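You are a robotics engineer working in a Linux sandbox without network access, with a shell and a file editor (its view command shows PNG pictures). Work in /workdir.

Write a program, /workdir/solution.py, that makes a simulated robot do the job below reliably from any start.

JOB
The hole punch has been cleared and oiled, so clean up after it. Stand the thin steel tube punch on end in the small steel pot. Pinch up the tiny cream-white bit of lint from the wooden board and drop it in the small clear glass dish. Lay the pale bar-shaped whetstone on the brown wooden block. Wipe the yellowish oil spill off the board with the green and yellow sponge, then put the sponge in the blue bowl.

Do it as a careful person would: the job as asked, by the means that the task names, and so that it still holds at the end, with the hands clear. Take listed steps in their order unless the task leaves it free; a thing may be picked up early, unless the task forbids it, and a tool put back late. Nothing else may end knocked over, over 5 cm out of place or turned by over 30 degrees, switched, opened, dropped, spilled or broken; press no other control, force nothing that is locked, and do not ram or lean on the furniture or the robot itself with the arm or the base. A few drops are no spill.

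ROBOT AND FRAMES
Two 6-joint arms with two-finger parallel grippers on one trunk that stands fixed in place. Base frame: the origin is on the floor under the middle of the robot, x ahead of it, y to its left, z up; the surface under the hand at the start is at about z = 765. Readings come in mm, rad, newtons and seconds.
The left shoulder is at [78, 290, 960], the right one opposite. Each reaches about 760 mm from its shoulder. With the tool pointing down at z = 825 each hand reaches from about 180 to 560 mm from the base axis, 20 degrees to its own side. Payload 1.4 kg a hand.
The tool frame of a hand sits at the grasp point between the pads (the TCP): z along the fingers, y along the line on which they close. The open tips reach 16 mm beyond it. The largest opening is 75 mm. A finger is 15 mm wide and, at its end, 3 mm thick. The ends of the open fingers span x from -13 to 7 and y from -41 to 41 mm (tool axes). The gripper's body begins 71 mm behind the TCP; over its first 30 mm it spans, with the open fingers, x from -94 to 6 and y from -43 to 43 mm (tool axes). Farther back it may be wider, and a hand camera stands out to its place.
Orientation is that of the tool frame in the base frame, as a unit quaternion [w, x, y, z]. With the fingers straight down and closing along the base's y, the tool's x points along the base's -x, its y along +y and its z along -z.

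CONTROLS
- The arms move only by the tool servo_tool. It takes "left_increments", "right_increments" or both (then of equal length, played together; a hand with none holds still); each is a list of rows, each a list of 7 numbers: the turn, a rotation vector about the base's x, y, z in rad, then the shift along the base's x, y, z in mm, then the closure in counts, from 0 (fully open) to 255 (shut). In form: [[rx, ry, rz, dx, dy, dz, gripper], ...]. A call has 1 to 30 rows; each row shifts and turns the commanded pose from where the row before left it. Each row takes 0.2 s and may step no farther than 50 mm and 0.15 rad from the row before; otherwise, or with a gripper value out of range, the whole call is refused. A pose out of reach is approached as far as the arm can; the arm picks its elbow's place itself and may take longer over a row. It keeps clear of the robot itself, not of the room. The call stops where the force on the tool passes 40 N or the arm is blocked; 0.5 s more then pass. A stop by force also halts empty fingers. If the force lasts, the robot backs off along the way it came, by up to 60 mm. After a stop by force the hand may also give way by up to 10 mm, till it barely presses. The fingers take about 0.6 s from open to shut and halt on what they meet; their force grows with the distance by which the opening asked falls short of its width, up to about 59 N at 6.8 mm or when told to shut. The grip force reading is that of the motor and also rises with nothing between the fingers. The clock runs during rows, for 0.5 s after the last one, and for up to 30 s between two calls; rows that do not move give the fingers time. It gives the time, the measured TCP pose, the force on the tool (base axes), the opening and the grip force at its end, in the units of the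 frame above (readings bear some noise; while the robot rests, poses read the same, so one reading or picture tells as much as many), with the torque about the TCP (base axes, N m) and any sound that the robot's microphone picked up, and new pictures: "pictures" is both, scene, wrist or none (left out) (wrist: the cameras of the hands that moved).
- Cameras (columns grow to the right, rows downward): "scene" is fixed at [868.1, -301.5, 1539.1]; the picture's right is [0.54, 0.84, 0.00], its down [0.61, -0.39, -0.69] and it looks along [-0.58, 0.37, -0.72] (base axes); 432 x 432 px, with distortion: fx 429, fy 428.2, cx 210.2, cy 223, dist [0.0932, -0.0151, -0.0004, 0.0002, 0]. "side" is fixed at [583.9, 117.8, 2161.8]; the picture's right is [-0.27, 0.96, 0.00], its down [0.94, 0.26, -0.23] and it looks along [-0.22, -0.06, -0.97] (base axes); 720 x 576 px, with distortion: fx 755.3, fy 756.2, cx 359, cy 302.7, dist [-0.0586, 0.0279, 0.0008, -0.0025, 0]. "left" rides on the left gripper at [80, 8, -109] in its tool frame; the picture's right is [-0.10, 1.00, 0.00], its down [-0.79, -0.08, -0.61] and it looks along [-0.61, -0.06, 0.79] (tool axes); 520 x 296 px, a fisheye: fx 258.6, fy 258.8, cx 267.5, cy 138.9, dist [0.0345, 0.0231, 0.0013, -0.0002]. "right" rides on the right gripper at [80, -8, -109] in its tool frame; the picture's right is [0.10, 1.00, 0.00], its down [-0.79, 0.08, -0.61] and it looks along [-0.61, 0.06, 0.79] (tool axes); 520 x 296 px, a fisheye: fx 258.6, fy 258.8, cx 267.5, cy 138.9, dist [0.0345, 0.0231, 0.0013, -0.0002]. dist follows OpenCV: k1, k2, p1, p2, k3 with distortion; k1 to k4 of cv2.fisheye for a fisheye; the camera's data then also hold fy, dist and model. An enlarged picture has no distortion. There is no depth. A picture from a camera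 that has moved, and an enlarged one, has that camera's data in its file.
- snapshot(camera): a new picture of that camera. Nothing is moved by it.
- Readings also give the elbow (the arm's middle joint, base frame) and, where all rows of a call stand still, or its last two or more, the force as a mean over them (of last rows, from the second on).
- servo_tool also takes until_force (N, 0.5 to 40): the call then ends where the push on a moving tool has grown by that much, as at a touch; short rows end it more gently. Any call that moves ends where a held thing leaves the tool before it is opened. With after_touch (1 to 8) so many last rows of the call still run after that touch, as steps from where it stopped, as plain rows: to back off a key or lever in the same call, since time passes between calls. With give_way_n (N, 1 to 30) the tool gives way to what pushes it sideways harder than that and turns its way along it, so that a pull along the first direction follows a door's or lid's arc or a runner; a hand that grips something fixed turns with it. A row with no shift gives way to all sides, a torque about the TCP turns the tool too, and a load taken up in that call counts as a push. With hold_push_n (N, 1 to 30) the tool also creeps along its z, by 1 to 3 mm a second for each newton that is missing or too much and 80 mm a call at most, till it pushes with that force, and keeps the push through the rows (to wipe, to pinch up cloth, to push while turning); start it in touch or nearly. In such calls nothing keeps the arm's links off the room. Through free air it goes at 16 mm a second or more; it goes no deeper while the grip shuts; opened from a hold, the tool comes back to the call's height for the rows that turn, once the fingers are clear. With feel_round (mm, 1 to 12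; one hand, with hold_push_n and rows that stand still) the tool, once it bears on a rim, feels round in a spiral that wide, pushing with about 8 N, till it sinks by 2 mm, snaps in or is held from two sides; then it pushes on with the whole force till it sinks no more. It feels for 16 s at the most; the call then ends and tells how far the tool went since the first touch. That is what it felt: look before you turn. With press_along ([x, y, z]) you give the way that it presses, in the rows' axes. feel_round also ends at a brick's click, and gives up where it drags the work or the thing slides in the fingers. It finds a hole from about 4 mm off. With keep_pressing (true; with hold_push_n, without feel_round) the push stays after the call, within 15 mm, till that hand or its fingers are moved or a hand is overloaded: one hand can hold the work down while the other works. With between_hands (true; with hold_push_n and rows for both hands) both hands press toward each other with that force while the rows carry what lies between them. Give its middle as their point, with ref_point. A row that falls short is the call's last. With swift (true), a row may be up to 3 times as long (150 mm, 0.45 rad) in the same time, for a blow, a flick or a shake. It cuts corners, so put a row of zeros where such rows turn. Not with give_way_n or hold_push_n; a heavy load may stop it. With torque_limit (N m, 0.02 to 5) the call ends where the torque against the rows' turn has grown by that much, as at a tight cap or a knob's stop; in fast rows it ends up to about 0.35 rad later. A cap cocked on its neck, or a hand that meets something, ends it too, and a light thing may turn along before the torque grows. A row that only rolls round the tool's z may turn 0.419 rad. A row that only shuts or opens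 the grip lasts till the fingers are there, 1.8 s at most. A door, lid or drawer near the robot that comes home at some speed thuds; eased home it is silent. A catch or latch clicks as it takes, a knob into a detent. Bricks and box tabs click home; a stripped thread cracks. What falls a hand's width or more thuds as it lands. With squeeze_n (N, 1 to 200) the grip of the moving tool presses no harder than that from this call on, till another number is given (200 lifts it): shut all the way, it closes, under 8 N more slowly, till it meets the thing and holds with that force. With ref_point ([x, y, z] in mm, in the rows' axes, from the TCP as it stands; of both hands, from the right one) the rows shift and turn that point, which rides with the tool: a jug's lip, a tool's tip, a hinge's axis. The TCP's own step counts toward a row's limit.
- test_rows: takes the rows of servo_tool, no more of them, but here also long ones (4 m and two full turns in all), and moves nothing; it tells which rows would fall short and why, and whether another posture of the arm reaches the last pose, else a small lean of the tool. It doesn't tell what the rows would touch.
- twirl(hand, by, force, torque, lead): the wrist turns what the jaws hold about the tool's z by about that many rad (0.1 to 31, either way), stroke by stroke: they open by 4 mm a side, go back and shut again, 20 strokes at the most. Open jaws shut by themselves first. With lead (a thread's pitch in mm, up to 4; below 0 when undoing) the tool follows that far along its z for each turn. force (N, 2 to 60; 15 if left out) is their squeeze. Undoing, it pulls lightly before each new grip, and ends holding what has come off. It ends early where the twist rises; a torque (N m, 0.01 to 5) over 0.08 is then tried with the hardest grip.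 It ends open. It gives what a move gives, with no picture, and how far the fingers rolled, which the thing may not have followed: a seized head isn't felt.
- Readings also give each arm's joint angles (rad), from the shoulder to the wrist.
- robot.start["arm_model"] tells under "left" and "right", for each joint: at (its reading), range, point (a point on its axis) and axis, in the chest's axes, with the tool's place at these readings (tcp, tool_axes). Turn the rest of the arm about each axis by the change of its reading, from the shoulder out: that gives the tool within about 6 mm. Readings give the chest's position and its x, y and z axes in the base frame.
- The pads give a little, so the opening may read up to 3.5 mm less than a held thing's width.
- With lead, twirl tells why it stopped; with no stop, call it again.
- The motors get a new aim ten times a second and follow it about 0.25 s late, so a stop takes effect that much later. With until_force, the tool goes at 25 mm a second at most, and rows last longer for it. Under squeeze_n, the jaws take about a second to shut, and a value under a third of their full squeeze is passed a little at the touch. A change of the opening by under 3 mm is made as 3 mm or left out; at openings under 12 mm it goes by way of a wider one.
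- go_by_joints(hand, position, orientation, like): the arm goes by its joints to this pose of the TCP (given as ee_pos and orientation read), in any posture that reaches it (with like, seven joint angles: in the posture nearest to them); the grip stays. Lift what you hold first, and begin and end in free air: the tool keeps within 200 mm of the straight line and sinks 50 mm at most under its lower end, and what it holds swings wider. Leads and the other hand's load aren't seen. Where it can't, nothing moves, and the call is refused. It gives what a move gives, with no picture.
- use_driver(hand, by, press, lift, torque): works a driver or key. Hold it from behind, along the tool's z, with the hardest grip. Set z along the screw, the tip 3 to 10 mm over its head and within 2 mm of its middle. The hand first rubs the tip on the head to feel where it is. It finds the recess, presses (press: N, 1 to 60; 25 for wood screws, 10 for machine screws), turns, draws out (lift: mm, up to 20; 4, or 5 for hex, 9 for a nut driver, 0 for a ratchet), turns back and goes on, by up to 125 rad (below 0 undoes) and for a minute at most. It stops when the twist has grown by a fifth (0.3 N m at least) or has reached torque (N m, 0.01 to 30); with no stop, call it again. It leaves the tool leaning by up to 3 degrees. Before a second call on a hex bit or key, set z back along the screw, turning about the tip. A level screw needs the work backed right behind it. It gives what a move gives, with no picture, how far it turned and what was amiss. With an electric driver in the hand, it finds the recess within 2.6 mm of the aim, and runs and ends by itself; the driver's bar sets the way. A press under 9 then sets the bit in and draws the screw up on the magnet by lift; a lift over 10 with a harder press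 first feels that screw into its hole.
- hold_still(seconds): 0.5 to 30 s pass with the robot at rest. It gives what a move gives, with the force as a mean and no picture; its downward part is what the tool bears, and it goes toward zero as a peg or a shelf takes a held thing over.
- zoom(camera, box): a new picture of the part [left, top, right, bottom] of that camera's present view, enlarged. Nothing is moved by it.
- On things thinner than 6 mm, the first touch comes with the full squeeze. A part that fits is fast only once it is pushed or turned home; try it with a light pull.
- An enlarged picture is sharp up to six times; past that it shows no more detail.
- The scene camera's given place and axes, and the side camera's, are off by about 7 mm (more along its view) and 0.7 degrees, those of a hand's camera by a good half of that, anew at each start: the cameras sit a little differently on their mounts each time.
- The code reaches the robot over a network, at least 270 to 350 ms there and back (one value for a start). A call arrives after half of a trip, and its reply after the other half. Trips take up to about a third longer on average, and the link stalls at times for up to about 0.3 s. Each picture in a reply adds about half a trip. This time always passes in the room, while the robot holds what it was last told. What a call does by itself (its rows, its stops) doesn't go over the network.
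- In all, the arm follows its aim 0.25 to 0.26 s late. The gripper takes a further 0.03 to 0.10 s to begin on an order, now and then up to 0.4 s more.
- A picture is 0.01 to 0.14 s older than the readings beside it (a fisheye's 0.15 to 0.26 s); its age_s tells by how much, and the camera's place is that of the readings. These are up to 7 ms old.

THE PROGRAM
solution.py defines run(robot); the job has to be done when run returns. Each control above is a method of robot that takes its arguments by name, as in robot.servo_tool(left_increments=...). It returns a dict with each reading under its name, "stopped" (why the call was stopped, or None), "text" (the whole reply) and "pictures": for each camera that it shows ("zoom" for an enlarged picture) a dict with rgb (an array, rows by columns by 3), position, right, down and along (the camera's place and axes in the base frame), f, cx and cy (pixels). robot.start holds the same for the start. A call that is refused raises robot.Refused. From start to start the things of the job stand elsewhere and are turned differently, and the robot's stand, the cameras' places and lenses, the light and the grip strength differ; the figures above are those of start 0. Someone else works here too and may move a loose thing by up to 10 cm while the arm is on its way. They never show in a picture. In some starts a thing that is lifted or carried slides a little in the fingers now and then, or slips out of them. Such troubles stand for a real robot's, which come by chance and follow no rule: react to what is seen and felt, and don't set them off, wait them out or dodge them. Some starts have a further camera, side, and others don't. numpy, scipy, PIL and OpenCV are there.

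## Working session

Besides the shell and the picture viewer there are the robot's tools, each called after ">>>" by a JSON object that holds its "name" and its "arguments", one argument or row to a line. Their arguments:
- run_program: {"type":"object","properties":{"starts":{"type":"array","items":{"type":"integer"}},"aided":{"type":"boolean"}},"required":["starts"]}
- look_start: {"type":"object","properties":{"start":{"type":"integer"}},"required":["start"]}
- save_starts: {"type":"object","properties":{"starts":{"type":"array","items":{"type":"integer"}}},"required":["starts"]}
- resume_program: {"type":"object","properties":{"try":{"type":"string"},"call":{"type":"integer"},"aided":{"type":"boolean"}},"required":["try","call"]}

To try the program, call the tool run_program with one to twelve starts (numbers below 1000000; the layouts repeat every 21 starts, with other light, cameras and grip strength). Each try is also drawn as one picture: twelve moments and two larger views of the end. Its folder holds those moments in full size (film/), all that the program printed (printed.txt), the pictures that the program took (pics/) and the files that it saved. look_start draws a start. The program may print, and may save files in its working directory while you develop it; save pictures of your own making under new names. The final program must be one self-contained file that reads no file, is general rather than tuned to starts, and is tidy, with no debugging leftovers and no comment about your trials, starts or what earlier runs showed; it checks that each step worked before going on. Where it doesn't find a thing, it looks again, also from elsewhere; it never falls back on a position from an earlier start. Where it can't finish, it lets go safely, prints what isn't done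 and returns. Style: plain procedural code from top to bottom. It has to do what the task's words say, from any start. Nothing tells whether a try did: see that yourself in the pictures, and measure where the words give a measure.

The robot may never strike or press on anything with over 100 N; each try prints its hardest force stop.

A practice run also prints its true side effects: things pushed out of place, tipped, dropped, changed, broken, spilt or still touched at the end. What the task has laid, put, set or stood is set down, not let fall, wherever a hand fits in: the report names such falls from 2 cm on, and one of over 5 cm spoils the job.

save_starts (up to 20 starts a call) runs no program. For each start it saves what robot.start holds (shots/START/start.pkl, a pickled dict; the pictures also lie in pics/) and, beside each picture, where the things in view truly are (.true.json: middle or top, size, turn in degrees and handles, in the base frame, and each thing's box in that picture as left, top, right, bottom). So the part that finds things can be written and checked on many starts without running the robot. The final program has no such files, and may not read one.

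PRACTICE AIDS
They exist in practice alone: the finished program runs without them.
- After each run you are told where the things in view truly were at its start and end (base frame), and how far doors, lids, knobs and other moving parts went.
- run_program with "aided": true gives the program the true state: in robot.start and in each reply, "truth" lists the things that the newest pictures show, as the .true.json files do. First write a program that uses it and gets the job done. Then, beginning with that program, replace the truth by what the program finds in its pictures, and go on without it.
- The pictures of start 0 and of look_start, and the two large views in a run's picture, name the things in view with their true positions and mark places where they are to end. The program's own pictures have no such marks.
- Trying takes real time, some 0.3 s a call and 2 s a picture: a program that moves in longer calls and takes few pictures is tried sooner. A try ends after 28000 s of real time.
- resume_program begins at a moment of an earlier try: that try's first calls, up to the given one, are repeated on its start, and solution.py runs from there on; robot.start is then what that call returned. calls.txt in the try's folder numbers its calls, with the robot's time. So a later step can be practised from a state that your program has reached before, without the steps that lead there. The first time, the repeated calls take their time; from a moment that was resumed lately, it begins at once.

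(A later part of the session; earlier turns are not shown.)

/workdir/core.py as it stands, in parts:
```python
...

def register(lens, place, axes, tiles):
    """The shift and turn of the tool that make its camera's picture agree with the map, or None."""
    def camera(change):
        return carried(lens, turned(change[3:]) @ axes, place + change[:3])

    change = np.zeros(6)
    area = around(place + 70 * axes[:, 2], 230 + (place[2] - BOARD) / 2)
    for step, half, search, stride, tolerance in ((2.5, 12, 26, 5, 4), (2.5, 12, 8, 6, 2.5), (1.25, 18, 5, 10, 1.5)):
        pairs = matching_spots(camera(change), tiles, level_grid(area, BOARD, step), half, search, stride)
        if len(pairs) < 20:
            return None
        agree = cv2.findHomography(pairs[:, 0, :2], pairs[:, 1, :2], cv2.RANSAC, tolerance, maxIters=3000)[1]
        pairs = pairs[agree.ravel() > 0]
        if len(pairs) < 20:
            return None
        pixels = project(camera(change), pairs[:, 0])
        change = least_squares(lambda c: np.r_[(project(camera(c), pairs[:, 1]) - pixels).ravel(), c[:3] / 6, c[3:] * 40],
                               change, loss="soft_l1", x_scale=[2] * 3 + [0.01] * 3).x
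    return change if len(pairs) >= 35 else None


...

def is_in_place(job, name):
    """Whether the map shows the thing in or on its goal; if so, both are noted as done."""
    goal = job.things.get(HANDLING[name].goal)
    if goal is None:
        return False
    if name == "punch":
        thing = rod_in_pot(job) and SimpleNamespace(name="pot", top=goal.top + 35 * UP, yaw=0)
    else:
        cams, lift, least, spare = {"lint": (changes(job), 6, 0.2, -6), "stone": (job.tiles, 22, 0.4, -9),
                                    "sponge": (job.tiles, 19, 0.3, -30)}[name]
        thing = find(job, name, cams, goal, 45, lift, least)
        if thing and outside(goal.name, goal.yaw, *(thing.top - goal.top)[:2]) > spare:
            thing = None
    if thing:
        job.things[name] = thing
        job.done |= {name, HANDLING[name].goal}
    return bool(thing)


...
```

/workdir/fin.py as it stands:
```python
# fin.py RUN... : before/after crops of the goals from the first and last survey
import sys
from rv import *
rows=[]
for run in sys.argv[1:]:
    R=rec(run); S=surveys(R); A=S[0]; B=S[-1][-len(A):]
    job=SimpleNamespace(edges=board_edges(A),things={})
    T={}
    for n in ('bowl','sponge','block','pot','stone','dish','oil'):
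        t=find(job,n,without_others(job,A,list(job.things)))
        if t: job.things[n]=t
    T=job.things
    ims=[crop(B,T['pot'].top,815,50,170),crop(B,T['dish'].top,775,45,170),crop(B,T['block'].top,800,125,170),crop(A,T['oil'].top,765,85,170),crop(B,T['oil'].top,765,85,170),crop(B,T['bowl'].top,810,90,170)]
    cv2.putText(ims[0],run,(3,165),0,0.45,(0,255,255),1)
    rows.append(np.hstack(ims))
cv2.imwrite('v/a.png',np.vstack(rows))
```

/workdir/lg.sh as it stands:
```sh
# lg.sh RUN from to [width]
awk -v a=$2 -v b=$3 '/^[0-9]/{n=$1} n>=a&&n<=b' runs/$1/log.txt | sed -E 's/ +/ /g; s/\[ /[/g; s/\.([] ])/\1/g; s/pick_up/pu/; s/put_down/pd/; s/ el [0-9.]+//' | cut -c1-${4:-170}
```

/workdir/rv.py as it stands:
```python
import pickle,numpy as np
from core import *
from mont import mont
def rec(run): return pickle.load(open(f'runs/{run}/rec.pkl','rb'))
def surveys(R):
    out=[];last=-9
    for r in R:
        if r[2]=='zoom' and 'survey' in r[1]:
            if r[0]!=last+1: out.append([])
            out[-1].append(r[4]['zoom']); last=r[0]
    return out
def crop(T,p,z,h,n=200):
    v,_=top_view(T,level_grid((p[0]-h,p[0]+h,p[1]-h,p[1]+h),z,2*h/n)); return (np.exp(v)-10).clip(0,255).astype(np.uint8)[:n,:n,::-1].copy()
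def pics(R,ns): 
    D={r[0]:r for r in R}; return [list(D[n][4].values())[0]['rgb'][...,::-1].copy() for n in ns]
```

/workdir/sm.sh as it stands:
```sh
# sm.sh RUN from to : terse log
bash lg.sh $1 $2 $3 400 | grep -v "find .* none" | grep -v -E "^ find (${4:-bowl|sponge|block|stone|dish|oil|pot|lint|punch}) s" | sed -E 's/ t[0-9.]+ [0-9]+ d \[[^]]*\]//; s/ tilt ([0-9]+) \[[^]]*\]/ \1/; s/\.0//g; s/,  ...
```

>>> {"name": "run_program", "arguments": {
  "starts": [74,76,77,79,80,82,83],
  "aided": true
}}

```text
start 74: the program ran to its end; ended at 319 s after 159 calls; force stops 0; side effects: none; picture: runs/017_start74/film.png
truly, at the start (base frame, mm): fine hole punch middle [368.0, -190.0, 768.0], turned 64.0 degrees; tool pot middle [650.0, -168.0, 790.0], turned 136.0 degrees; glass dish middle [500.0, 63.0, 774.0], turned -90.0 degrees; whetstone middle [599.0, 180.0, 788.0], turned 0.0 degrees; burnishing block middle [624.0, -33.0, 776.0], turned 163.0 degrees; sponge middle [369.0, 309.0, 781.0]; water bowl middle [580.0, 342.0, 793.0], turned -72.0 degrees; cobbler's hammer middle [501.0, -348.0, 778.0], turned 46.0 degrees; looped strap middle [609.0, -233.0, 773.0], its own corners [[260.0, -155.0, 763.0], [485.0, -531.0, 791.0], [766.0, -278.0, 765.0], [767.0, -113.0, 766.0]], 96% lying open
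truly, at the end (base frame, mm): fine hole punch middle [665.0, -163.0, 808.0], turned 18.0 degrees; tool pot middle [647.0, -168.0, 790.0], turned 136.0 degrees; glass dish middle [500.0, 63.0, 774.0], turned -90.0 degrees; whetstone middle [623.0, -35.0, 809.0], turned -23.0 degrees; burnishing block middle [624.0, -33.0, 776.0], turned 163.0 degrees; sponge middle [580.0, 342.0, 801.0]; water bowl middle [580.0, 342.0, 793.0], turned -72.0 degrees; stitched belt middle [415.0, -420.0, 775.0], its own corners [[394.0, 66.0, 766.0], [350.0, -916.0, 770.0], [466.0, -693.0, 779.0], [429.0, -266.0, 766.0]], 100% lying open; belt blank middle [451.0, -598.0, 716.0], its own corners [[719.0, -448.0, 785.0], [224.0, -558.0, 366.0], [632.0, -668.0, 777.0], [700.0, -658.0, 778.0]], 99% lying open; belt blank middle [474.0, -557.0, 721.0], its own corners [[900.0, -534.0, 773.0], [240.0, -517.0, 418.0], [245.0, -568.0, 715.0], [470.0, -581.0, 779.0]], 100% lying open; belt blank middle [488.0, -515.0, 734.0], its own corners [[911.0, -514.0, 771.0], [273.0, -516.0, 758.0], [276.0, -435.0, 464.0], [912.0, -532.0, 772.0]], 100% lying open; belt blank middle [494.0, -507.0, 728.0], its own corners [[847.0, -480.0, 768.0], [247.0, -485.0, 436.0], [266.0, -533.0, 751.0], [936.0, -504.0, 770.0]], 100% lying open; belt blank middle [498.0, -571.0, 730.0], its own corners [[915.0, -544.0, 772.0], [232.0, -534.0, 436.0], [230.0, -584.0, 670.0], [400.0, -608.0, 782.0]], 100% lying open; belt blank middle [487.0, -572.0, 720.0], its own corners [[920.0, -575.0, 769.0], [266.0, -452.0, 442.0], [345.0, -613.0, 772.0], [801.0, -607.0, 767.0]], 100% lying open; belt blank middle [485.0, -598.0, 721.0], its own corners [[911.0, -589.0, 770.0], [244.0, -517.0, 441.0], [243.0, -534.0, 436.0],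 [825.0, -630.0, 766.0]], 100% lying open; belt blank middle [495.0, -541.0, 724.0], its own corners [[948.0, -555.0, 771.0], [260.0, -466.0, 409.0], [253.0, -482.0, 406.0], [587.0, -568.0, 779.0]], 100% lying open
truly, parts that move: spark wheel turns from 0 (shut) to 360 (open) degrees: -0 at the start, -0 to -0 on the way, -0 at the end; gas lever slides from 0 (shut) to 3 (open) mm: -0 at the start, -0 to -0 on the way, -0 at the end
Setback with the stone: the stone left the fingers
All done.

start 76: the program ran to its end; ended at 264 s after 155 calls; force stops 0; side effects: none; picture: runs/017_start76/film.png
truly, at the start (base frame, mm): fine hole punch middle [368.0, -190.0, 768.0], turned 64.0 degrees; tool pot middle [635.0, -185.0, 790.0], turned 13.0 degrees; glass dish middle [500.0, 63.0, 774.0], turned -90.0 degrees; whetstone middle [599.0, 180.0, 788.0], turned 0.0 degrees; burnishing block middle [601.0, -35.0, 776.0], turned -105.0 degrees; sponge middle [350.0, 361.0, 781.0]; water bowl middle [603.0, 348.0, 793.0], turned 19.0 degrees; cobbler's hammer middle [501.0, -348.0, 778.0], turned 46.0 degrees; looped strap middle [609.0, -233.0, 773.0], its own corners [[260.0, -155.0, 763.0], [485.0, -531.0, 791.0], [766.0, -278.0, 765.0], [767.0, -113.0, 766.0]], 96% lying open
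truly, at the end (base frame, mm): fine hole punch middle [653.0, -183.0, 808.0], turned 16.0 degrees; tool pot middle [635.0, -185.0, 790.0], turned 13.0 degrees; glass dish middle [500.0, 63.0, 774.0], turned -90.0 degrees; whetstone middle [602.0, -39.0, 809.0], turned -16.0 degrees; burnishing block middle [601.0, -35.0, 776.0], turned -105.0 degrees; sponge middle [606.0, 346.0, 797.0]; water bowl middle [603.0, 348.0, 793.0], turned 19.0 degrees; stitched belt middle [415.0, -420.0, 775.0], its own corners [[394.0, 66.0, 766.0], [350.0, -916.0, 770.0], [466.0, -693.0, 779.0], [429.0, -266.0, 766.0]], 100% lying open; belt blank middle [451.0, -598.0, 716.0], its own corners [[719.0, -448.0, 785.0], [224.0, -558.0, 366.0], [632.0, -668.0, 777.0], [700.0, -658.0, 778.0]], 99% lying open; belt blank middle [474.0, -557.0, 721.0], its own corners [[900.0, -534.0, 773.0], [240.0, -517.0, 418.0], [245.0, -568.0, 715.0], [470.0, -581.0, 779.0]], 100% lying open; belt blank middle [488.0, -515.0, 734.0], its own corners [[911.0, -514.0, 771.0], [273.0, -516.0, 758.0], [276.0, -435.0, 464.0], [912.0, -532.0, 772.0]], 100% lying open; belt blank middle [494.0, -507.0, 728.0], its own corners [[847.0, -480.0, 768.0], [247.0, -485.0, 436.0], [266.0, -533.0, 751.0], [936.0, -504.0, 770.0]], 100% lying open; belt blank middle [498.0, -571.0, 730.0], its own corners [[915.0, -544.0, 772.0], [232.0, -534.0, 436.0], [230.0, -584.0, 670.0], [400.0, -608.0, 782.0]], 100% lying open; belt blank middle [487.0, -572.0, 720.0], its own corners [[920.0, -575.0, 769.0], [266.0, -452.0, 442.0], [345.0, -613.0, 772.0], [801.0, -607.0, 767.0]], 100% lying open; belt blank middle [495.0, -541.0, 724.0], its own corners [[948.0, -555.0, 771.0], [260.0, -466.0, 409.0], [253.0, -482.0, 406.0], [587.0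, -568.0, 779.0]], 100% lying open; belt blank middle [485.0, -598.0, 721.0], its own corners [[911.0, -589.0, 770.0], [244.0, -517.0, 441.0], [243.0, -534.0, 436.0], [825.0, -630.0, 766.0]], 100% lying open
truly, parts that move: spark wheel turns from 0 (shut) to 360 (open) degrees: -0 at the start, -0 to -0 on the way, -0 at the end; gas lever slides from 0 (shut) to 3 (open) mm: -0 at the start, -0 to -0 on the way, -0 at the end
All done.

start 77: the program ran to its end; ended at 246 s after 125 calls; force stops 0; side effects: none; picture: runs/017_start77/film.png
truly, at the start (base frame, mm): fine hole punch middle [318.0, -290.0, 768.0], turned 64.0 degrees; tool pot middle [513.0, -260.0, 790.0], turned -23.0 degrees; glass dish middle [450.0, -37.0, 774.0], turned -90.0 degrees; whetstone middle [549.0, 80.0, 788.0], turned 0.0 degrees; burnishing block middle [514.0, -146.0, 776.0], turned 26.0 degrees; sponge middle [305.0, 262.0, 781.0]; water bowl middle [482.0, 255.0, 793.0], turned 140.0 degrees; stitched belt middle [365.0, -520.0, 775.0], its own corners [[344.0, -34.0, 766.0], [300.0, -1016.0, 770.0], [416.0, -793.0, 779.0], [379.0, -366.0, 766.0]], 100% lying open; cobbler's hammer middle [451.0, -448.0, 778.0], turned 46.0 degrees; belt blank middle [438.0, -615.0, 734.0], its own corners [[861.0, -614.0, 771.0], [223.0, -616.0, 758.0], [226.0, -535.0, 464.0], [862.0, -632.0, 772.0]], 100% lying open; belt blank middle [444.0, -607.0, 728.0], its own corners [[797.0, -580.0, 768.0], [197.0, -585.0, 436.0], [216.0, -633.0, 751.0], [886.0, -604.0, 770.0]], 100% lying open; belt blank middle [459.0, -572.0, 726.0], its own corners [[577.0, -539.0, 781.0], [411.0, -604.0, 797.0], [239.0, -529.0, 424.0], [911.0, -578.0, 764.0]], 100%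 lying open; belt blank middle [456.0, -609.0, 737.0], its own corners [[869.0, -587.0, 766.0], [245.0, -559.0, 505.0], [245.0, -577.0, 502.0], [629.0, -624.0, 767.0]], 100% lying open; belt blank middle [449.0, -634.0, 731.0], its own corners [[875.0, -622.0, 770.0], [226.0, -528.0, 482.0], [219.0, -627.0, 671.0], [758.0, -656.0, 767.0]], 100% lying open; belt blank middle [450.0, -612.0, 722.0], its own corners [[891.0, -607.0, 768.0], [234.0, -499.0, 433.0], [234.0, -516.0, 427.0], [892.0, -624.0, 762.0]], 100% lying open; belt blank middle [464.0, -625.0, 736.0], its own corners [[900.0, -619.0, 766.0], [231.0, -523.0, 506.0], [231.0, -539.0, 499.0], [657.0, -648.0, 766.0]], 100% lying open
truly, at the end (base frame, mm): fine hole punch middle [530.0, -260.0, 807.0], turned 6.0 degrees; tool pot middle [513.0, -260.0, 790.0], turned -23.0 degrees; bit of lint middle [453.0, -37.0, 773.0], turned -87.0 degrees; glass dish middle [450.0, -37.0, 774.0], turned -90.0 degrees; whetstone middle [513.0, -146.0, 809.0], turned 24.0 degrees; burnishing block middle [514.0, -146.0, 776.0], turned 26.0 degrees; sponge middle [482.0, 254.0, 800.0]; water bowl middle [482.0, 255.0, 793.0], turned 140.0 degrees; stitched belt middle [365.0, -520.0, 775.0], its own corners [[344.0, -34.0, 766.0], [300.0, -1016.0, 770.0], [416.0, -793.0, 779.0], [379.0, -366.0, 766.0]], 100% lying open; brown paper middle [370.0, 751.0, 769.0], its own corners [[298.0, 810.0, 774.0], [338.0, 676.0, 780.0], [428.0, 687.0, 785.0], [413.0, 835.0, 774.0]], 100% lying open; belt blank middle [438.0, -615.0, 734.0], its own corners [[861.0, -614.0, 771.0], [223.0, -616.0, 758.0], [226.0, -535.0, 464.0], [862.0, -632.0, 772.0]], 100% lying open; belt blank middle [444.0, -607.0, 728.0], its own corners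 [[797.0, -580.0, 768.0], [197.0, -585.0, 436.0], [216.0, -633.0, 751.0], [886.0, -604.0, 770.0]], 100% lying open; cobbler's hammer middle [451.0, -448.0, 778.0], turned 46.0 degrees; belt blank middle [424.0, -657.0, 721.0], its own corners [[850.0, -634.0, 773.0], [190.0, -617.0, 418.0], [195.0, -668.0, 715.0], [420.0, -681.0, 779.0]], 100% lying open; belt blank middle [459.0, -572.0, 726.0], its own corners [[577.0, -539.0, 781.0], [411.0, -604.0, 797.0], [239.0, -529.0, 424.0], [911.0, -578.0, 764.0]], 100% lying open; belt blank middle [456.0, -609.0, 737.0], its own corners [[869.0, -587.0, 766.0], [245.0, -559.0, 505.0], [245.0, -577.0, 502.0], [629.0, -624.0, 767.0]], 100% lying open
truly, parts that move: spark wheel turns from 0 (shut) to 360 (open) degrees: -0 at the start, -0 to -0 on the way, -0 at the end; gas lever slides from 0 (shut) to 3 (open) mm: -0 at the start, -0 to -0 on the way, -0 at the end
All done.

start 79: the program ran to its end; ended at 246 s after 126 calls; force stops 0; side effects: none; picture: runs/017_start79/film.png
truly, at the start (base frame, mm): fine hole punch middle [318.0, -190.0, 768.0], turned 64.0 degrees; tool pot middle [514.0, -164.0, 790.0], turned 108.0 degrees; glass dish middle [450.0, 63.0, 774.0], turned -90.0 degrees; whetstone middle [549.0, 180.0, 788.0], turned 0.0 degrees; burnishing block middle [505.0, -43.0, 776.0], turned -99.0 degrees; sponge middle [411.0, 395.0, 781.0]; water bowl middle [554.0, 297.0, 793.0], turned 174.0 degrees; cobbler's hammer middle [451.0, -348.0, 778.0], turned 46.0 degrees; looped strap middle [559.0, -233.0, 773.0], its own corners [[210.0, -155.0, 763.0], [435.0, -531.0, 791.0], [716.0, -278.0, 765.0], [717.0, -113.0, 766.0]], 96% lying open; steel rule middle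 [534.0, 498.0, 762.0], turned 14.0 degrees; lighter middle [670.0, 350.0, 770.0], turned -90.0 degrees; leather scrap middle [690.0, 260.0, 766.0], turned -90.0 degrees
truly, at the end (base frame, mm): fine hole punch middle [531.0, -160.0, 807.0], turned 18.0 degrees; tool pot middle [514.0, -164.0, 790.0], turned 108.0 degrees; bit of lint middle [458.0, 68.0, 773.0], turned -70.0 degrees; glass dish middle [450.0, 63.0, 774.0], turned -90.0 degrees; whetstone middle [510.0, -45.0, 809.0], turned -22.0 degrees; burnishing block middle [505.0, -43.0, 776.0], turned -99.0 degrees; sponge middle [556.0, 297.0, 799.0]; water bowl middle [554.0, 297.0, 793.0], turned 174.0 degrees; stitched belt middle [365.0, -420.0, 775.0], its own corners [[344.0, 66.0, 766.0], [300.0, -916.0, 770.0], [416.0, -693.0, 779.0], [379.0, -266.0, 766.0]], 100% lying open; belt blank middle [401.0, -598.0, 716.0], its own corners [[669.0, -448.0, 785.0], [174.0, -558.0, 366.0], [582.0, -668.0, 777.0], [650.0, -658.0, 778.0]], 99% lying open; belt blank middle [424.0, -557.0, 721.0], its own corners [[850.0, -534.0, 773.0], [190.0, -517.0, 418.0], [195.0, -568.0, 715.0], [420.0, -581.0, 779.0]], 100% lying open; belt blank middle [438.0, -515.0, 734.0], its own corners [[861.0, -514.0, 771.0], [223.0, -516.0, 758.0], [226.0, -435.0, 464.0], [862.0, -532.0, 772.0]], 100% lying open; belt blank middle [444.0, -507.0, 728.0], its own corners [[797.0, -480.0, 768.0], [197.0, -485.0, 436.0], [216.0, -533.0, 751.0], [886.0, -504.0, 770.0]], 100% lying open; belt blank middle [448.0, -571.0, 730.0], its own corners [[865.0, -544.0, 772.0], [182.0, -534.0, 436.0], [180.0, -584.0, 670.0], [350.0, -608.0, 782.0]], 100% lying open; belt blank middle [437.0, -572.0, 720.0], its own corners [[870.0, -575.0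, 769.0], [216.0, -452.0, 442.0], [295.0, -613.0, 772.0], [751.0, -607.0, 767.0]], 100% lying open; belt blank middle [450.0, -534.0, 731.0], its own corners [[876.0, -522.0, 770.0], [226.0, -428.0, 482.0], [219.0, -527.0, 671.0], [758.0, -556.0, 767.0]], 100% lying open
truly, parts that move: spark wheel turns from 0 (shut) to 360 (open) degrees: -0 at the start, -0 to -0 on the way, -0 at the end; gas lever slides from 0 (shut) to 3 (open) mm: -0 at the start, -0 to -0 on the way, -0 at the end
All done.

start 80: the program ran to its end; ended at 289 s after 155 calls; force stops 0; side effects: none; picture: runs/017_start80/film.png
truly, at the start (base frame, mm): fine hole punch middle [368.0, -190.0, 768.0], turned 64.0 degrees; tool pot middle [527.0, -173.0, 790.0], turned -16.0 degrees; glass dish middle [500.0, 63.0, 774.0], turned -90.0 degrees; whetstone middle [599.0, 180.0, 788.0], turned 0.0 degrees; burnishing block middle [638.0, 6.0, 776.0], turned -32.0 degrees; sponge middle [414.0, 359.0, 781.0]; water bowl middle [569.0, 344.0, 793.0], turned -21.0 degrees; stitched belt middle [415.0, -420.0, 775.0], its own corners [[394.0, 66.0, 766.0], [350.0, -916.0, 770.0], [466.0, -693.0, 779.0], [429.0, -266.0, 766.0]], 100% lying open; belt blank middle [488.0, -515.0, 734.0], its own corners [[911.0, -514.0, 771.0], [273.0, -516.0, 758.0], [276.0, -435.0, 464.0], [912.0, -532.0, 772.0]], 100% lying open; belt blank middle [494.0, -507.0, 728.0], its own corners [[847.0, -480.0, 768.0], [247.0, -485.0, 436.0], [266.0, -533.0, 751.0], [936.0, -504.0, 770.0]], 100% lying open; cobbler's hammer middle [501.0, -348.0, 778.0], turned 46.0 degrees; belt blank middle [506.0, -509.0, 737.0], its own corners [[919.0, -487.0, 766.0], [295.0, -459.0, 505.0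], [295.0, -477.0, 502.0], [679.0, -524.0, 767.0]], 100% lying open; belt blank middle [509.0, -472.0, 726.0], its own corners [[627.0, -439.0, 781.0], [461.0, -504.0, 797.0], [289.0, -429.0, 424.0], [961.0, -478.0, 764.0]], 100% lying open; belt blank middle [500.0, -534.0, 731.0], its own corners [[926.0, -522.0, 770.0], [276.0, -428.0, 482.0], [269.0, -527.0, 671.0], [808.0, -556.0, 767.0]], 100% lying open; belt blank middle [474.0, -557.0, 721.0], its own corners [[900.0, -534.0, 773.0], [240.0, -517.0, 418.0], [245.0, -568.0, 715.0], [470.0, -581.0, 779.0]], 100% lying open; belt blank middle [514.0, -525.0, 736.0], its own corners [[950.0, -519.0, 766.0], [281.0, -423.0, 506.0], [281.0, -439.0, 499.0], [707.0, -548.0, 766.0]], 100% lying open
truly, at the end (base frame, mm): fine hole punch middle [542.0, -165.0, 807.0], turned 13.0 degrees; tool pot middle [527.0, -173.0, 790.0], turned -16.0 degrees; bit of lint middle [504.0, 63.0, 773.0], turned -88.0 degrees; glass dish middle [500.0, 63.0, 774.0], turned -90.0 degrees; whetstone middle [639.0, 2.0, 809.0], turned -28.0 degrees; burnishing block middle [638.0, 6.0, 776.0], turned -32.0 degrees; sponge middle [570.0, 345.0, 800.0]; water bowl middle [569.0, 344.0, 793.0], turned -21.0 degrees; stitched belt middle [415.0, -420.0, 775.0], its own corners [[394.0, 66.0, 766.0], [350.0, -916.0, 770.0], [466.0, -693.0, 779.0], [429.0, -266.0, 766.0]], 100% lying open; belt blank middle [451.0, -598.0, 716.0], its own corners [[719.0, -448.0, 785.0], [224.0, -558.0, 366.0], [632.0, -668.0, 777.0], [700.0, -658.0, 778.0]], 99% lying open; belt blank middle [474.0, -557.0, 721.0], its own corners [[900.0, -534.0, 773.0], [240.0, -517.0, 418.0], [245.0, -568.0, 715.0], [470.0, -581.0, 779.0]], 100% lying open; belt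 blank middle [488.0, -515.0, 734.0], its own corners [[911.0, -514.0, 771.0], [273.0, -516.0, 758.0], [276.0, -435.0, 464.0], [912.0, -532.0, 772.0]], 100% lying open; belt blank middle [494.0, -507.0, 728.0], its own corners [[847.0, -480.0, 768.0], [247.0, -485.0, 436.0], [266.0, -533.0, 751.0], [936.0, -504.0, 770.0]], 100% lying open; belt blank middle [498.0, -571.0, 730.0], its own corners [[915.0, -544.0, 772.0], [232.0, -534.0, 436.0], [230.0, -584.0, 670.0], [400.0, -608.0, 782.0]], 100% lying open; belt blank middle [487.0, -572.0, 720.0], its own corners [[920.0, -575.0, 769.0], [266.0, -452.0, 442.0], [345.0, -613.0, 772.0], [801.0, -607.0, 767.0]], 100% lying open; belt blank middle [495.0, -541.0, 724.0], its own corners [[948.0, -555.0, 771.0], [260.0, -466.0, 409.0], [253.0, -482.0, 406.0], [587.0, -568.0, 779.0]], 100% lying open
truly, parts that move: spark wheel turns from 0 (shut) to 360 (open) degrees: -0 at the start, -0 to -0 on the way, -0 at the end; gas lever slides from 0 (shut) to 3 (open) mm: -0 at the start, -0 to -0 on the way, -0 at the end
All done.

start 82: the program ran to its end; ended at 253 s after 125 calls; force stops 0; side effects: none; picture: runs/017_start82/film.png
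truly, at the start (base frame, mm): fine hole punch middle [318.0, -290.0, 768.0], turned 64.0 degrees; tool pot middle [526.0, -244.0, 792.0], turned 32.0 degrees; glass dish middle [450.0, -37.0, 774.0], turned -90.0 degrees; whetstone middle [549.0, 80.0, 788.0], turned 0.0 degrees; burnishing block middle [566.0, -90.0, 776.0], turned 152.0 degrees; sponge middle [309.0, 284.0, 781.0]; water bowl middle [537.0, 247.0, 793.0], turned 153.0 degrees; stitched belt middle [365.0, -520.0, 775.0], its own corners [[344.0, -34.0, 766.0], [300.0, -1016.0, 770.0], [416.0, -793.0, 779.0], [379.0, -366.0, 766.0]], 100% lying open; cobbler's hammer middle [451.0, -448.0, 778.0], turned 46.0 degrees; belt blank middle [438.0, -615.0, 734.0], its own corners [[861.0, -614.0, 771.0], [223.0, -616.0, 758.0], [226.0, -535.0, 464.0], [862.0, -632.0, 772.0]], 100% lying open; belt blank middle [444.0, -607.0, 728.0], its own corners [[797.0, -580.0, 768.0], [197.0, -585.0, 436.0], [216.0, -633.0, 751.0], [886.0, -604.0, 770.0]], 100% lying open; belt blank middle [459.0, -572.0, 726.0], its own corners [[577.0, -539.0, 781.0], [411.0, -604.0, 797.0], [239.0, -529.0, 424.0], [911.0, -578.0, 764.0]], 100% lying open; belt blank middle [456.0, -609.0, 737.0], its own corners [[869.0, -587.0, 766.0], [245.0, -559.0, 505.0], [245.0, -577.0, 502.0], [629.0, -624.0, 767.0]], 100% lying open; belt blank middle [449.0, -634.0, 731.0], its own corners [[875.0, -622.0, 770.0], [226.0, -528.0, 482.0], [219.0, -627.0, 671.0], [758.0, -656.0, 767.0]], 100% lying open; belt blank middle [450.0, -612.0, 722.0], its own corners [[891.0, -607.0, 768.0], [234.0, -499.0, 433.0], [234.0, -516.0, 427.0], [892.0, -624.0, 762.0]], 100% lying open; belt blank middle [464.0, -625.0, 736.0], its own corners [[900.0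, -619.0, 766.0], [231.0, -523.0, 506.0], [231.0, -539.0, 499.0], [657.0, -648.0, 766.0]], 100% lying open
truly, at the end (base frame, mm): fine hole punch middle [543.0, -251.0, 808.0], turned -34.0 degrees; tool pot middle [527.0, -244.0, 792.0], turned 32.0 degrees; bit of lint middle [452.0, -38.0, 773.0], turned -85.0 degrees; glass dish middle [450.0, -37.0, 774.0], turned -90.0 degrees; whetstone middle [563.0, -92.0, 809.0], turned 22.0 degrees; burnishing block middle [566.0, -90.0, 776.0], turned 152.0 degrees; sponge middle [538.0, 247.0, 798.0]; water bowl middle [537.0, 247.0, 793.0], turned 153.0 degrees; stitched belt middle [365.0, -520.0, 775.0], its own corners [[344.0, -34.0, 766.0], [300.0, -1016.0, 770.0], [416.0, -793.0, 779.0], [379.0, -366.0, 766.0]], 100% lying open; brown paper middle [370.0, 751.0, 769.0], its own corners [[298.0, 810.0, 774.0], [338.0, 676.0, 780.0], [428.0, 687.0, 785.0], [413.0, 835.0, 774.0]], 100% lying open; belt blank middle [438.0, -615.0, 734.0], its own corners [[861.0, -614.0, 771.0], [223.0, -616.0, 758.0], [226.0, -535.0, 464.0], [862.0, -632.0, 772.0]], 100% lying open; belt blank middle [444.0, -607.0, 728.0], its own corners [[797.0, -580.0, 768.0], [197.0, -585.0, 436.0], [216.0, -633.0, 751.0], [886.0, -604.0, 770.0]], 100% lying open; belt blank middle [424.0, -657.0, 721.0], its own corners [[850.0, -634.0, 773.0], [190.0, -617.0, 418.0], [195.0, -668.0, 715.0], [420.0, -681.0, 779.0]], 100% lying open; belt blank middle [456.0, -609.0, 737.0], its own corners [[869.0, -587.0, 766.0], [245.0, -559.0, 505.0], [245.0, -577.0, 502.0], [629.0, -624.0, 767.0]], 100% lying open; belt blank middle [459.0, -572.0, 726.0], its own corners [[577.0, -539.0, 781.0], [411.0, -604.0, 797.0], [239.0, -529.0, 424.0], [911.0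, -578.0, 764.0]], 100% lying open; belt blank middle [449.0, -634.0, 731.0], its own corners [[875.0, -622.0, 770.0], [226.0, -528.0, 482.0], [219.0, -627.0, 671.0], [758.0, -656.0, 767.0]], 100% lying open
truly, parts that move: spark wheel turns from 0 (shut) to 360 (open) degrees: -0 at the start, -0 to -0 on the way, -0 at the end; gas lever slides from 0 (shut) to 3 (open) mm: -0 at the start, -0 to -0 on the way, -0 at the end
All done.

start 83: the program ran to its end; ended at 271 s after 156 calls; force stops 0; side effects: none; picture: runs/017_start83/film.png
truly, at the start (base frame, mm): fine hole punch middle [318.0, -190.0, 768.0], turned 64.0 degrees; tool pot middle [561.0, -149.0, 794.0], turned -24.0 degrees; glass dish middle [450.0, 63.0, 774.0], turned -90.0 degrees; whetstone middle [549.0, 180.0, 788.0], turned 0.0 degrees; burnishing block middle [597.0, -6.0, 776.0], turned 9.0 degrees; sponge middle [380.0, 343.0, 781.0]; water bowl middle [547.0, 305.0, 793.0], turned 4.0 degrees; stitched belt middle [365.0, -420.0, 775.0], its own corners [[344.0, 66.0, 766.0], [300.0, -916.0, 770.0], [416.0, -693.0, 779.0], [379.0, -266.0, 766.0]], 100% lying open; cobbler's hammer middle [451.0, -348.0, 778.0], turned 47.0 degrees; belt blank middle [438.0, -515.0, 734.0], its own corners [[861.0, -513.0, 771.0], [223.0, -516.0, 758.0], [226.0, -435.0, 464.0], [862.0, -531.0, 772.0]], 100% lying open; belt blank middle [444.0, -507.0, 728.0], its own corners [[798.0, -480.0, 768.0], [197.0, -485.0, 436.0], [216.0, -533.0, 751.0], [887.0, -504.0, 770.0]], 100% lying open; belt blank middle [456.0, -509.0, 737.0], its own corners [[869.0, -487.0, 766.0], [245.0, -459.0, 505.0], [245.0, -477.0, 502.0], [629.0, -524.0, 767.0]], 100% lying open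; belt blank middle [459.0, -472.0, 726.0], its own corners [[577.0, -439.0, 781.0], [411.0, -504.0, 797.0], [239.0, -429.0, 424.0], [911.0, -478.0, 764.0]], 100% lying open; belt blank middle [450.0, -534.0, 731.0], its own corners [[876.0, -522.0, 770.0], [226.0, -428.0, 482.0], [219.0, -527.0, 671.0], [758.0, -556.0, 767.0]], 100% lying open; belt blank middle [464.0, -525.0, 736.0], its own corners [[900.0, -519.0, 766.0], [231.0, -423.0, 506.0], [231.0, -439.0, 499.0], [657.0, -548.0, 766.0]], 100% lying open; belt blank middle [450.0, -512.0, 722.0], its own corners [[892.0, -507.0, 768.0], [234.0, -399.0, 433.0], [235.0, -416.0, 427.0], [892.0, -524.0, 762.0]], 100% lying open
truly, at the end (base frame, mm): fine hole punch middle [580.0, -153.0, 810.0], turned 12.0 degrees; tool pot middle [561.0, -149.0, 794.0], turned -24.0 degrees; bit of lint middle [452.0, 63.0, 773.0], turned -75.0 degrees; glass dish middle [450.0, 63.0, 774.0], turned -90.0 degrees; whetstone middle [600.0, -9.0, 809.0], turned -32.0 degrees; burnishing block middle [597.0, -6.0, 776.0], turned 9.0 degrees; sponge middle [547.0, 304.0, 799.0]; water bowl middle [547.0, 305.0, 793.0], turned 4.0 degrees; stitched belt middle [365.0, -420.0, 775.0], its own corners [[344.0, 66.0, 766.0], [300.0, -916.0, 770.0], [416.0, -693.0, 779.0], [380.0, -266.0, 766.0]], 100% lying open; belt blank middle [438.0, -515.0, 734.0], its own corners [[861.0, -513.0, 771.0], [223.0, -516.0, 758.0], [226.0, -435.0, 464.0], [862.0, -531.0, 772.0]], 100% lying open; belt blank middle [424.0, -557.0, 721.0], its own corners [[850.0, -534.0, 773.0], [190.0, -517.0, 418.0], [195.0, -568.0, 715.0], [420.0, -581.0, 779.0]], 100% lying open; belt blank middle [401.0, -598.0, 716.0], its own corners [[669.0, -448.0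, 785.0], [174.0, -558.0, 366.0], [582.0, -668.0, 777.0], [650.0, -657.0, 778.0]], 99% lying open; belt blank middle [444.0, -507.0, 728.0], its own corners [[798.0, -480.0, 768.0], [197.0, -485.0, 436.0], [216.0, -533.0, 751.0], [887.0, -504.0, 770.0]], 100% lying open; belt blank middle [448.0, -571.0, 730.0], its own corners [[865.0, -544.0, 772.0], [182.0, -534.0, 436.0], [180.0, -584.0, 670.0], [350.0, -608.0, 782.0]], 100% lying open; belt blank middle [450.0, -534.0, 731.0], its own corners [[876.0, -522.0, 770.0], [226.0, -428.0, 482.0], [219.0, -527.0, 671.0], [758.0, -556.0, 767.0]], 100% lying open; belt blank middle [437.0, -572.0, 720.0], its own corners [[870.0, -574.0, 769.0], [216.0, -452.0, 442.0], [295.0, -613.0, 772.0], [751.0, -607.0, 767.0]], 100% lying open
truly, parts that move: spark wheel turns from 0 (shut) to 360 (open) degrees: -0 at the start, -0 to -0 on the way, -0 at the end; gas lever slides from 0 (shut) to 3 (open) mm: -0 at the start, -0 to -0 on the way, -0 at the end
All done.
```

```bash
cd /workdir; export OMP_NUM_THREADS=1; python3 fin.py 017_start{74,76,77,79,80,82,83}; for s in 74 76 77 79 80 82 83; do echo "== $s"; grep -E "oil_spots|is_in_place|recover|FAIL|STOP|stopped" runs/017_start$s/log.txt | sed -E 's/ +/ /g; s/ cpu [0-9]+//; s/is_in_place/IP/; s/register //' | cut -c1-120 | tr '\n' ';'; echo; done
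```

```text
== 74
 IP punch True; IP lint True;77 put_down/travel l t159.1 16 d [ 11. -221. 22.] p [631. 66. 916.] [ 1. 63. -10.] el 1.5 F [ 0. -0. -0.] w 0.0 ['stoppe;78 recover/let_go/grip l t160.7 3 d [0. 0. 0.] p [631. 66. 916.] [ 1. 63. -10.] el 1.5 F [ 0. -1. -0.] w 50.2 ;79 recover/let_go l t163.3 8 d [-38. 7. 42.] p [594. 72. 959.] [ 1. 63. -11.] el 1.63 F [ 5. -2. 2.] w 50.2 | to [585. 8; recover done; IP stone False; IP stone True; oil_spots 63 1.00; oil_spots 0 1.00; IP sponge True; oil_spots 0 1.00;
== 76
 IP punch True; IP lint True; IP stone True; oil_spots 0 1.00; IP sponge True; oil_spots 1 1.00;
== 77
 IP punch True; IP lint True; FAIL; FAIL; IP stone True; oil_spots 0 0.92; oil_spots 0 1.00; IP sponge True; oil_spots 0 1.00;
== 79
 IP punch True; IP lint True; IP stone True; oil_spots 0 1.00; IP sponge True; oil_spots 0 1.00;
== 80
 IP punch True; IP lint True; IP stone True; oil_spots 821 1.00; oil_spots 0 1.00; IP sponge True; oil_spots 0 1.00;
== 82
 IP punch True; IP lint True; IP stone True; oil_spots 0 1.00; IP sponge True; oil_spots 0 1.00;
== 83
 IP punch True; IP lint True; IP stone True; oil_spots 0 1.00; IP sponge True; oil_spots 0 1.00;
```

View /workdir/v/a.png

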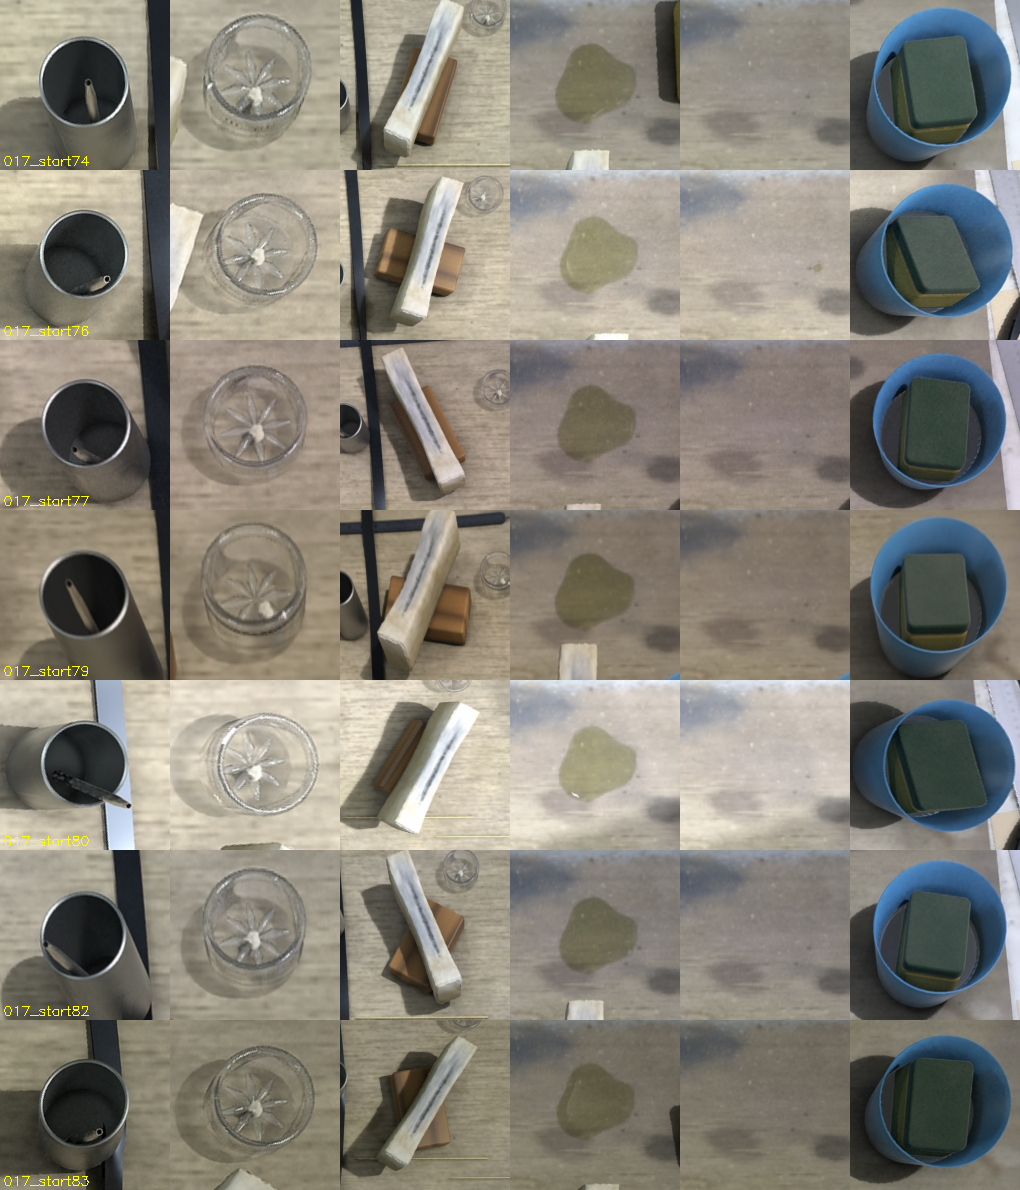

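```bash
cd /workdir; bash sm.sh 017_start74 70 112 | cut -c1-200; grep "^77 " runs/017_start74/log.txt | cut -c100-400
```

```text
72 pu/lower l p [598 171 840] [3 53 -3] F [-0 -0 2] w 49.9 | to [586 184 827] err [1 -1 -0] 0.3
73 pu/lower l p [596 172 823] [4 53 -3] F [1 -0 2] w 49.9 | to [586 184 811] err [-1 1 -1] 0.2
74 pu/lower l p [597 171 810] [4 53 -3] F [1 -1 1] w 49.9 | to [586 184 797] err [-0 0 -0] 0.2
75 pu/grip l p [597 173 810] [4 53 -3] F [0 1 1] w 32.7 
 TRUE 75 stone [599 178 788] yaw 0 0
76 pu/lift l p [605 169 857] [6 56 -5] F [1 0 -2] w 32.7 
 TRUE 76 stone [606 173 832] yaw -1 2 | to [586 186 832] err [8 -4 12] 2.5
77 pd/travel l p [631 66 916] [1 63 -10] F [0 -0 -0] w 0 ['STOP 6 (left hand): the held thing left the tool']
 TRUE 77 stone [613 104 788] yaw -7 0 | to [613 -29 855] err [10 108 46] 16.3
78 recover/let_go/grip l p [631 66 916] [1 63 -10] F [0 -1 -0] w 50.2 
79 recover/let_go l p [594 72 959] [1 63 -11] F [5 -2 2] w 50.2 | to [585 86 943] err [2 -1 1] 0.4
 recover done
80 survey/park/travel l p [215 517 962] [56 19 0] F [-4 -4 -3] w 75 | to [209 513 960] err [-3 0 -2] 0.3
 is_in_place stone False cpu 47
 choose_grasp left (0 50 0)
87 pu/travel l p [615 95 908] [-1 54 -4] F [2 -1 2] w 75 | to [603 107 887] err [3 2 8] 1.1
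 register [2.2 -2.6 -2 ] [0.4 0 0.5]
91 pu l p [611 94 849] [-2 53 -4] F [-6 2 1] w 75 | to [603 107 837] err [-0 -1 -3] 0.6
 register [-2.1 0.4 0.3] [-0.3 -0.1 -0.7]
95 pu/lower l p [613 93 843] [-2 53 -4] F [0 -1 1] w 49.9 | to [603 107 827] err [-0 -2 2] 0.6
96 pu/lower l p [613 96 826] [-2 53 -3] F [2 -0 1] w 49.9 | to [603 107 811] err [1 1 1] 0.3
97 pu/lower l p [613 94 812] [-2 53 -4] F [-1 1 2] w 49.9 | to [603 107 797] err [-1 -0 0] 0.1
98 pu/grip l p [613 96 811] [-2 53 -3] F [-3 2 2] w 32.7 
99 pu/lift l p [620 92 857] [-1 55 -5] F [4 -2 -4] w 32.7 
 TRUE 99 stone [619 98 830] yaw -7 2 | to [603 109 831] err [7 -5 11] 2.4
100 pd/travel l p [620 -42 875] [-18 54 -3] F [-0 0 -4] w 32.7 
 TRUE 100 stone [620 -33 846] yaw -23 0 | to [613 -29 854] err [-1 1 6] 0.5
 register [-0.6 -2.4 -3.3] [0.6 0.7 -0 ]
103 pd/lower l p [621 -42 865] [-18 54 -3] F [2 -2 -4] w 32.7 
 TRUE 103 stone [620 -35 835] yaw -23 0 | to [613 -29 846] err [-1 -3 -1] 0.4
104 pd/lower l p [618 -39 848] [-18 53 -3] F [-10 6 -4] w 32.7 
 TRUE 104 stone [617 -32 819] yaw -24 1 | to [613 -29 832] err [-3 2 -3] 1
105 pd l p [624 -42 842] [-17 55 -4] F [2 -1 -3] w 32.7 
 TRUE 105 stone [623 -36 812] yaw -23 1 | to [613 -29 818] err [3 -2 4] 0.9
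106 pd l p [623 -42 835] [-18 54 -4] F [-3 0 4] w 32.7 
 TRUE 106 stone [623 -35 810] yaw -23 0 | to [616 -31 822] err [-2 -1 -5] 1
107 pd/let_go/grip l p [623 -43 837] [-18 54 -4] F [0 -0 0] w 49.6 ["left hand out of reach approached as far as the arm can: row 1 (row 1: the arm can't take that pose from t
108 pd/let_go l p [588 -23 860] [-18 54 -4] F [3 -2 -0] w 49.6 | to [581 -20 866] err [-2 8 -24] 0.2
109 survey/park/travel/lift l p [587 -23 869] [-18 54 -4] F [-3 2 0] w 74.7 | to [579 -12 853] err [-1 1 -3] 0.2
110 survey/park/travel l p [213 521 969] [57 19 -0] F [-0 -2 -2] w 74.7 | to [209 513 960] err [-4 -2 2] 0.3
 is_in_place stone True cpu 62
 choose_grasp left (0 10 0)
 0. -0. -0.] w 0.0 ['stopped in row 6 (left hand): the held thing left the tool; the commanded pose is now the measured one']
```

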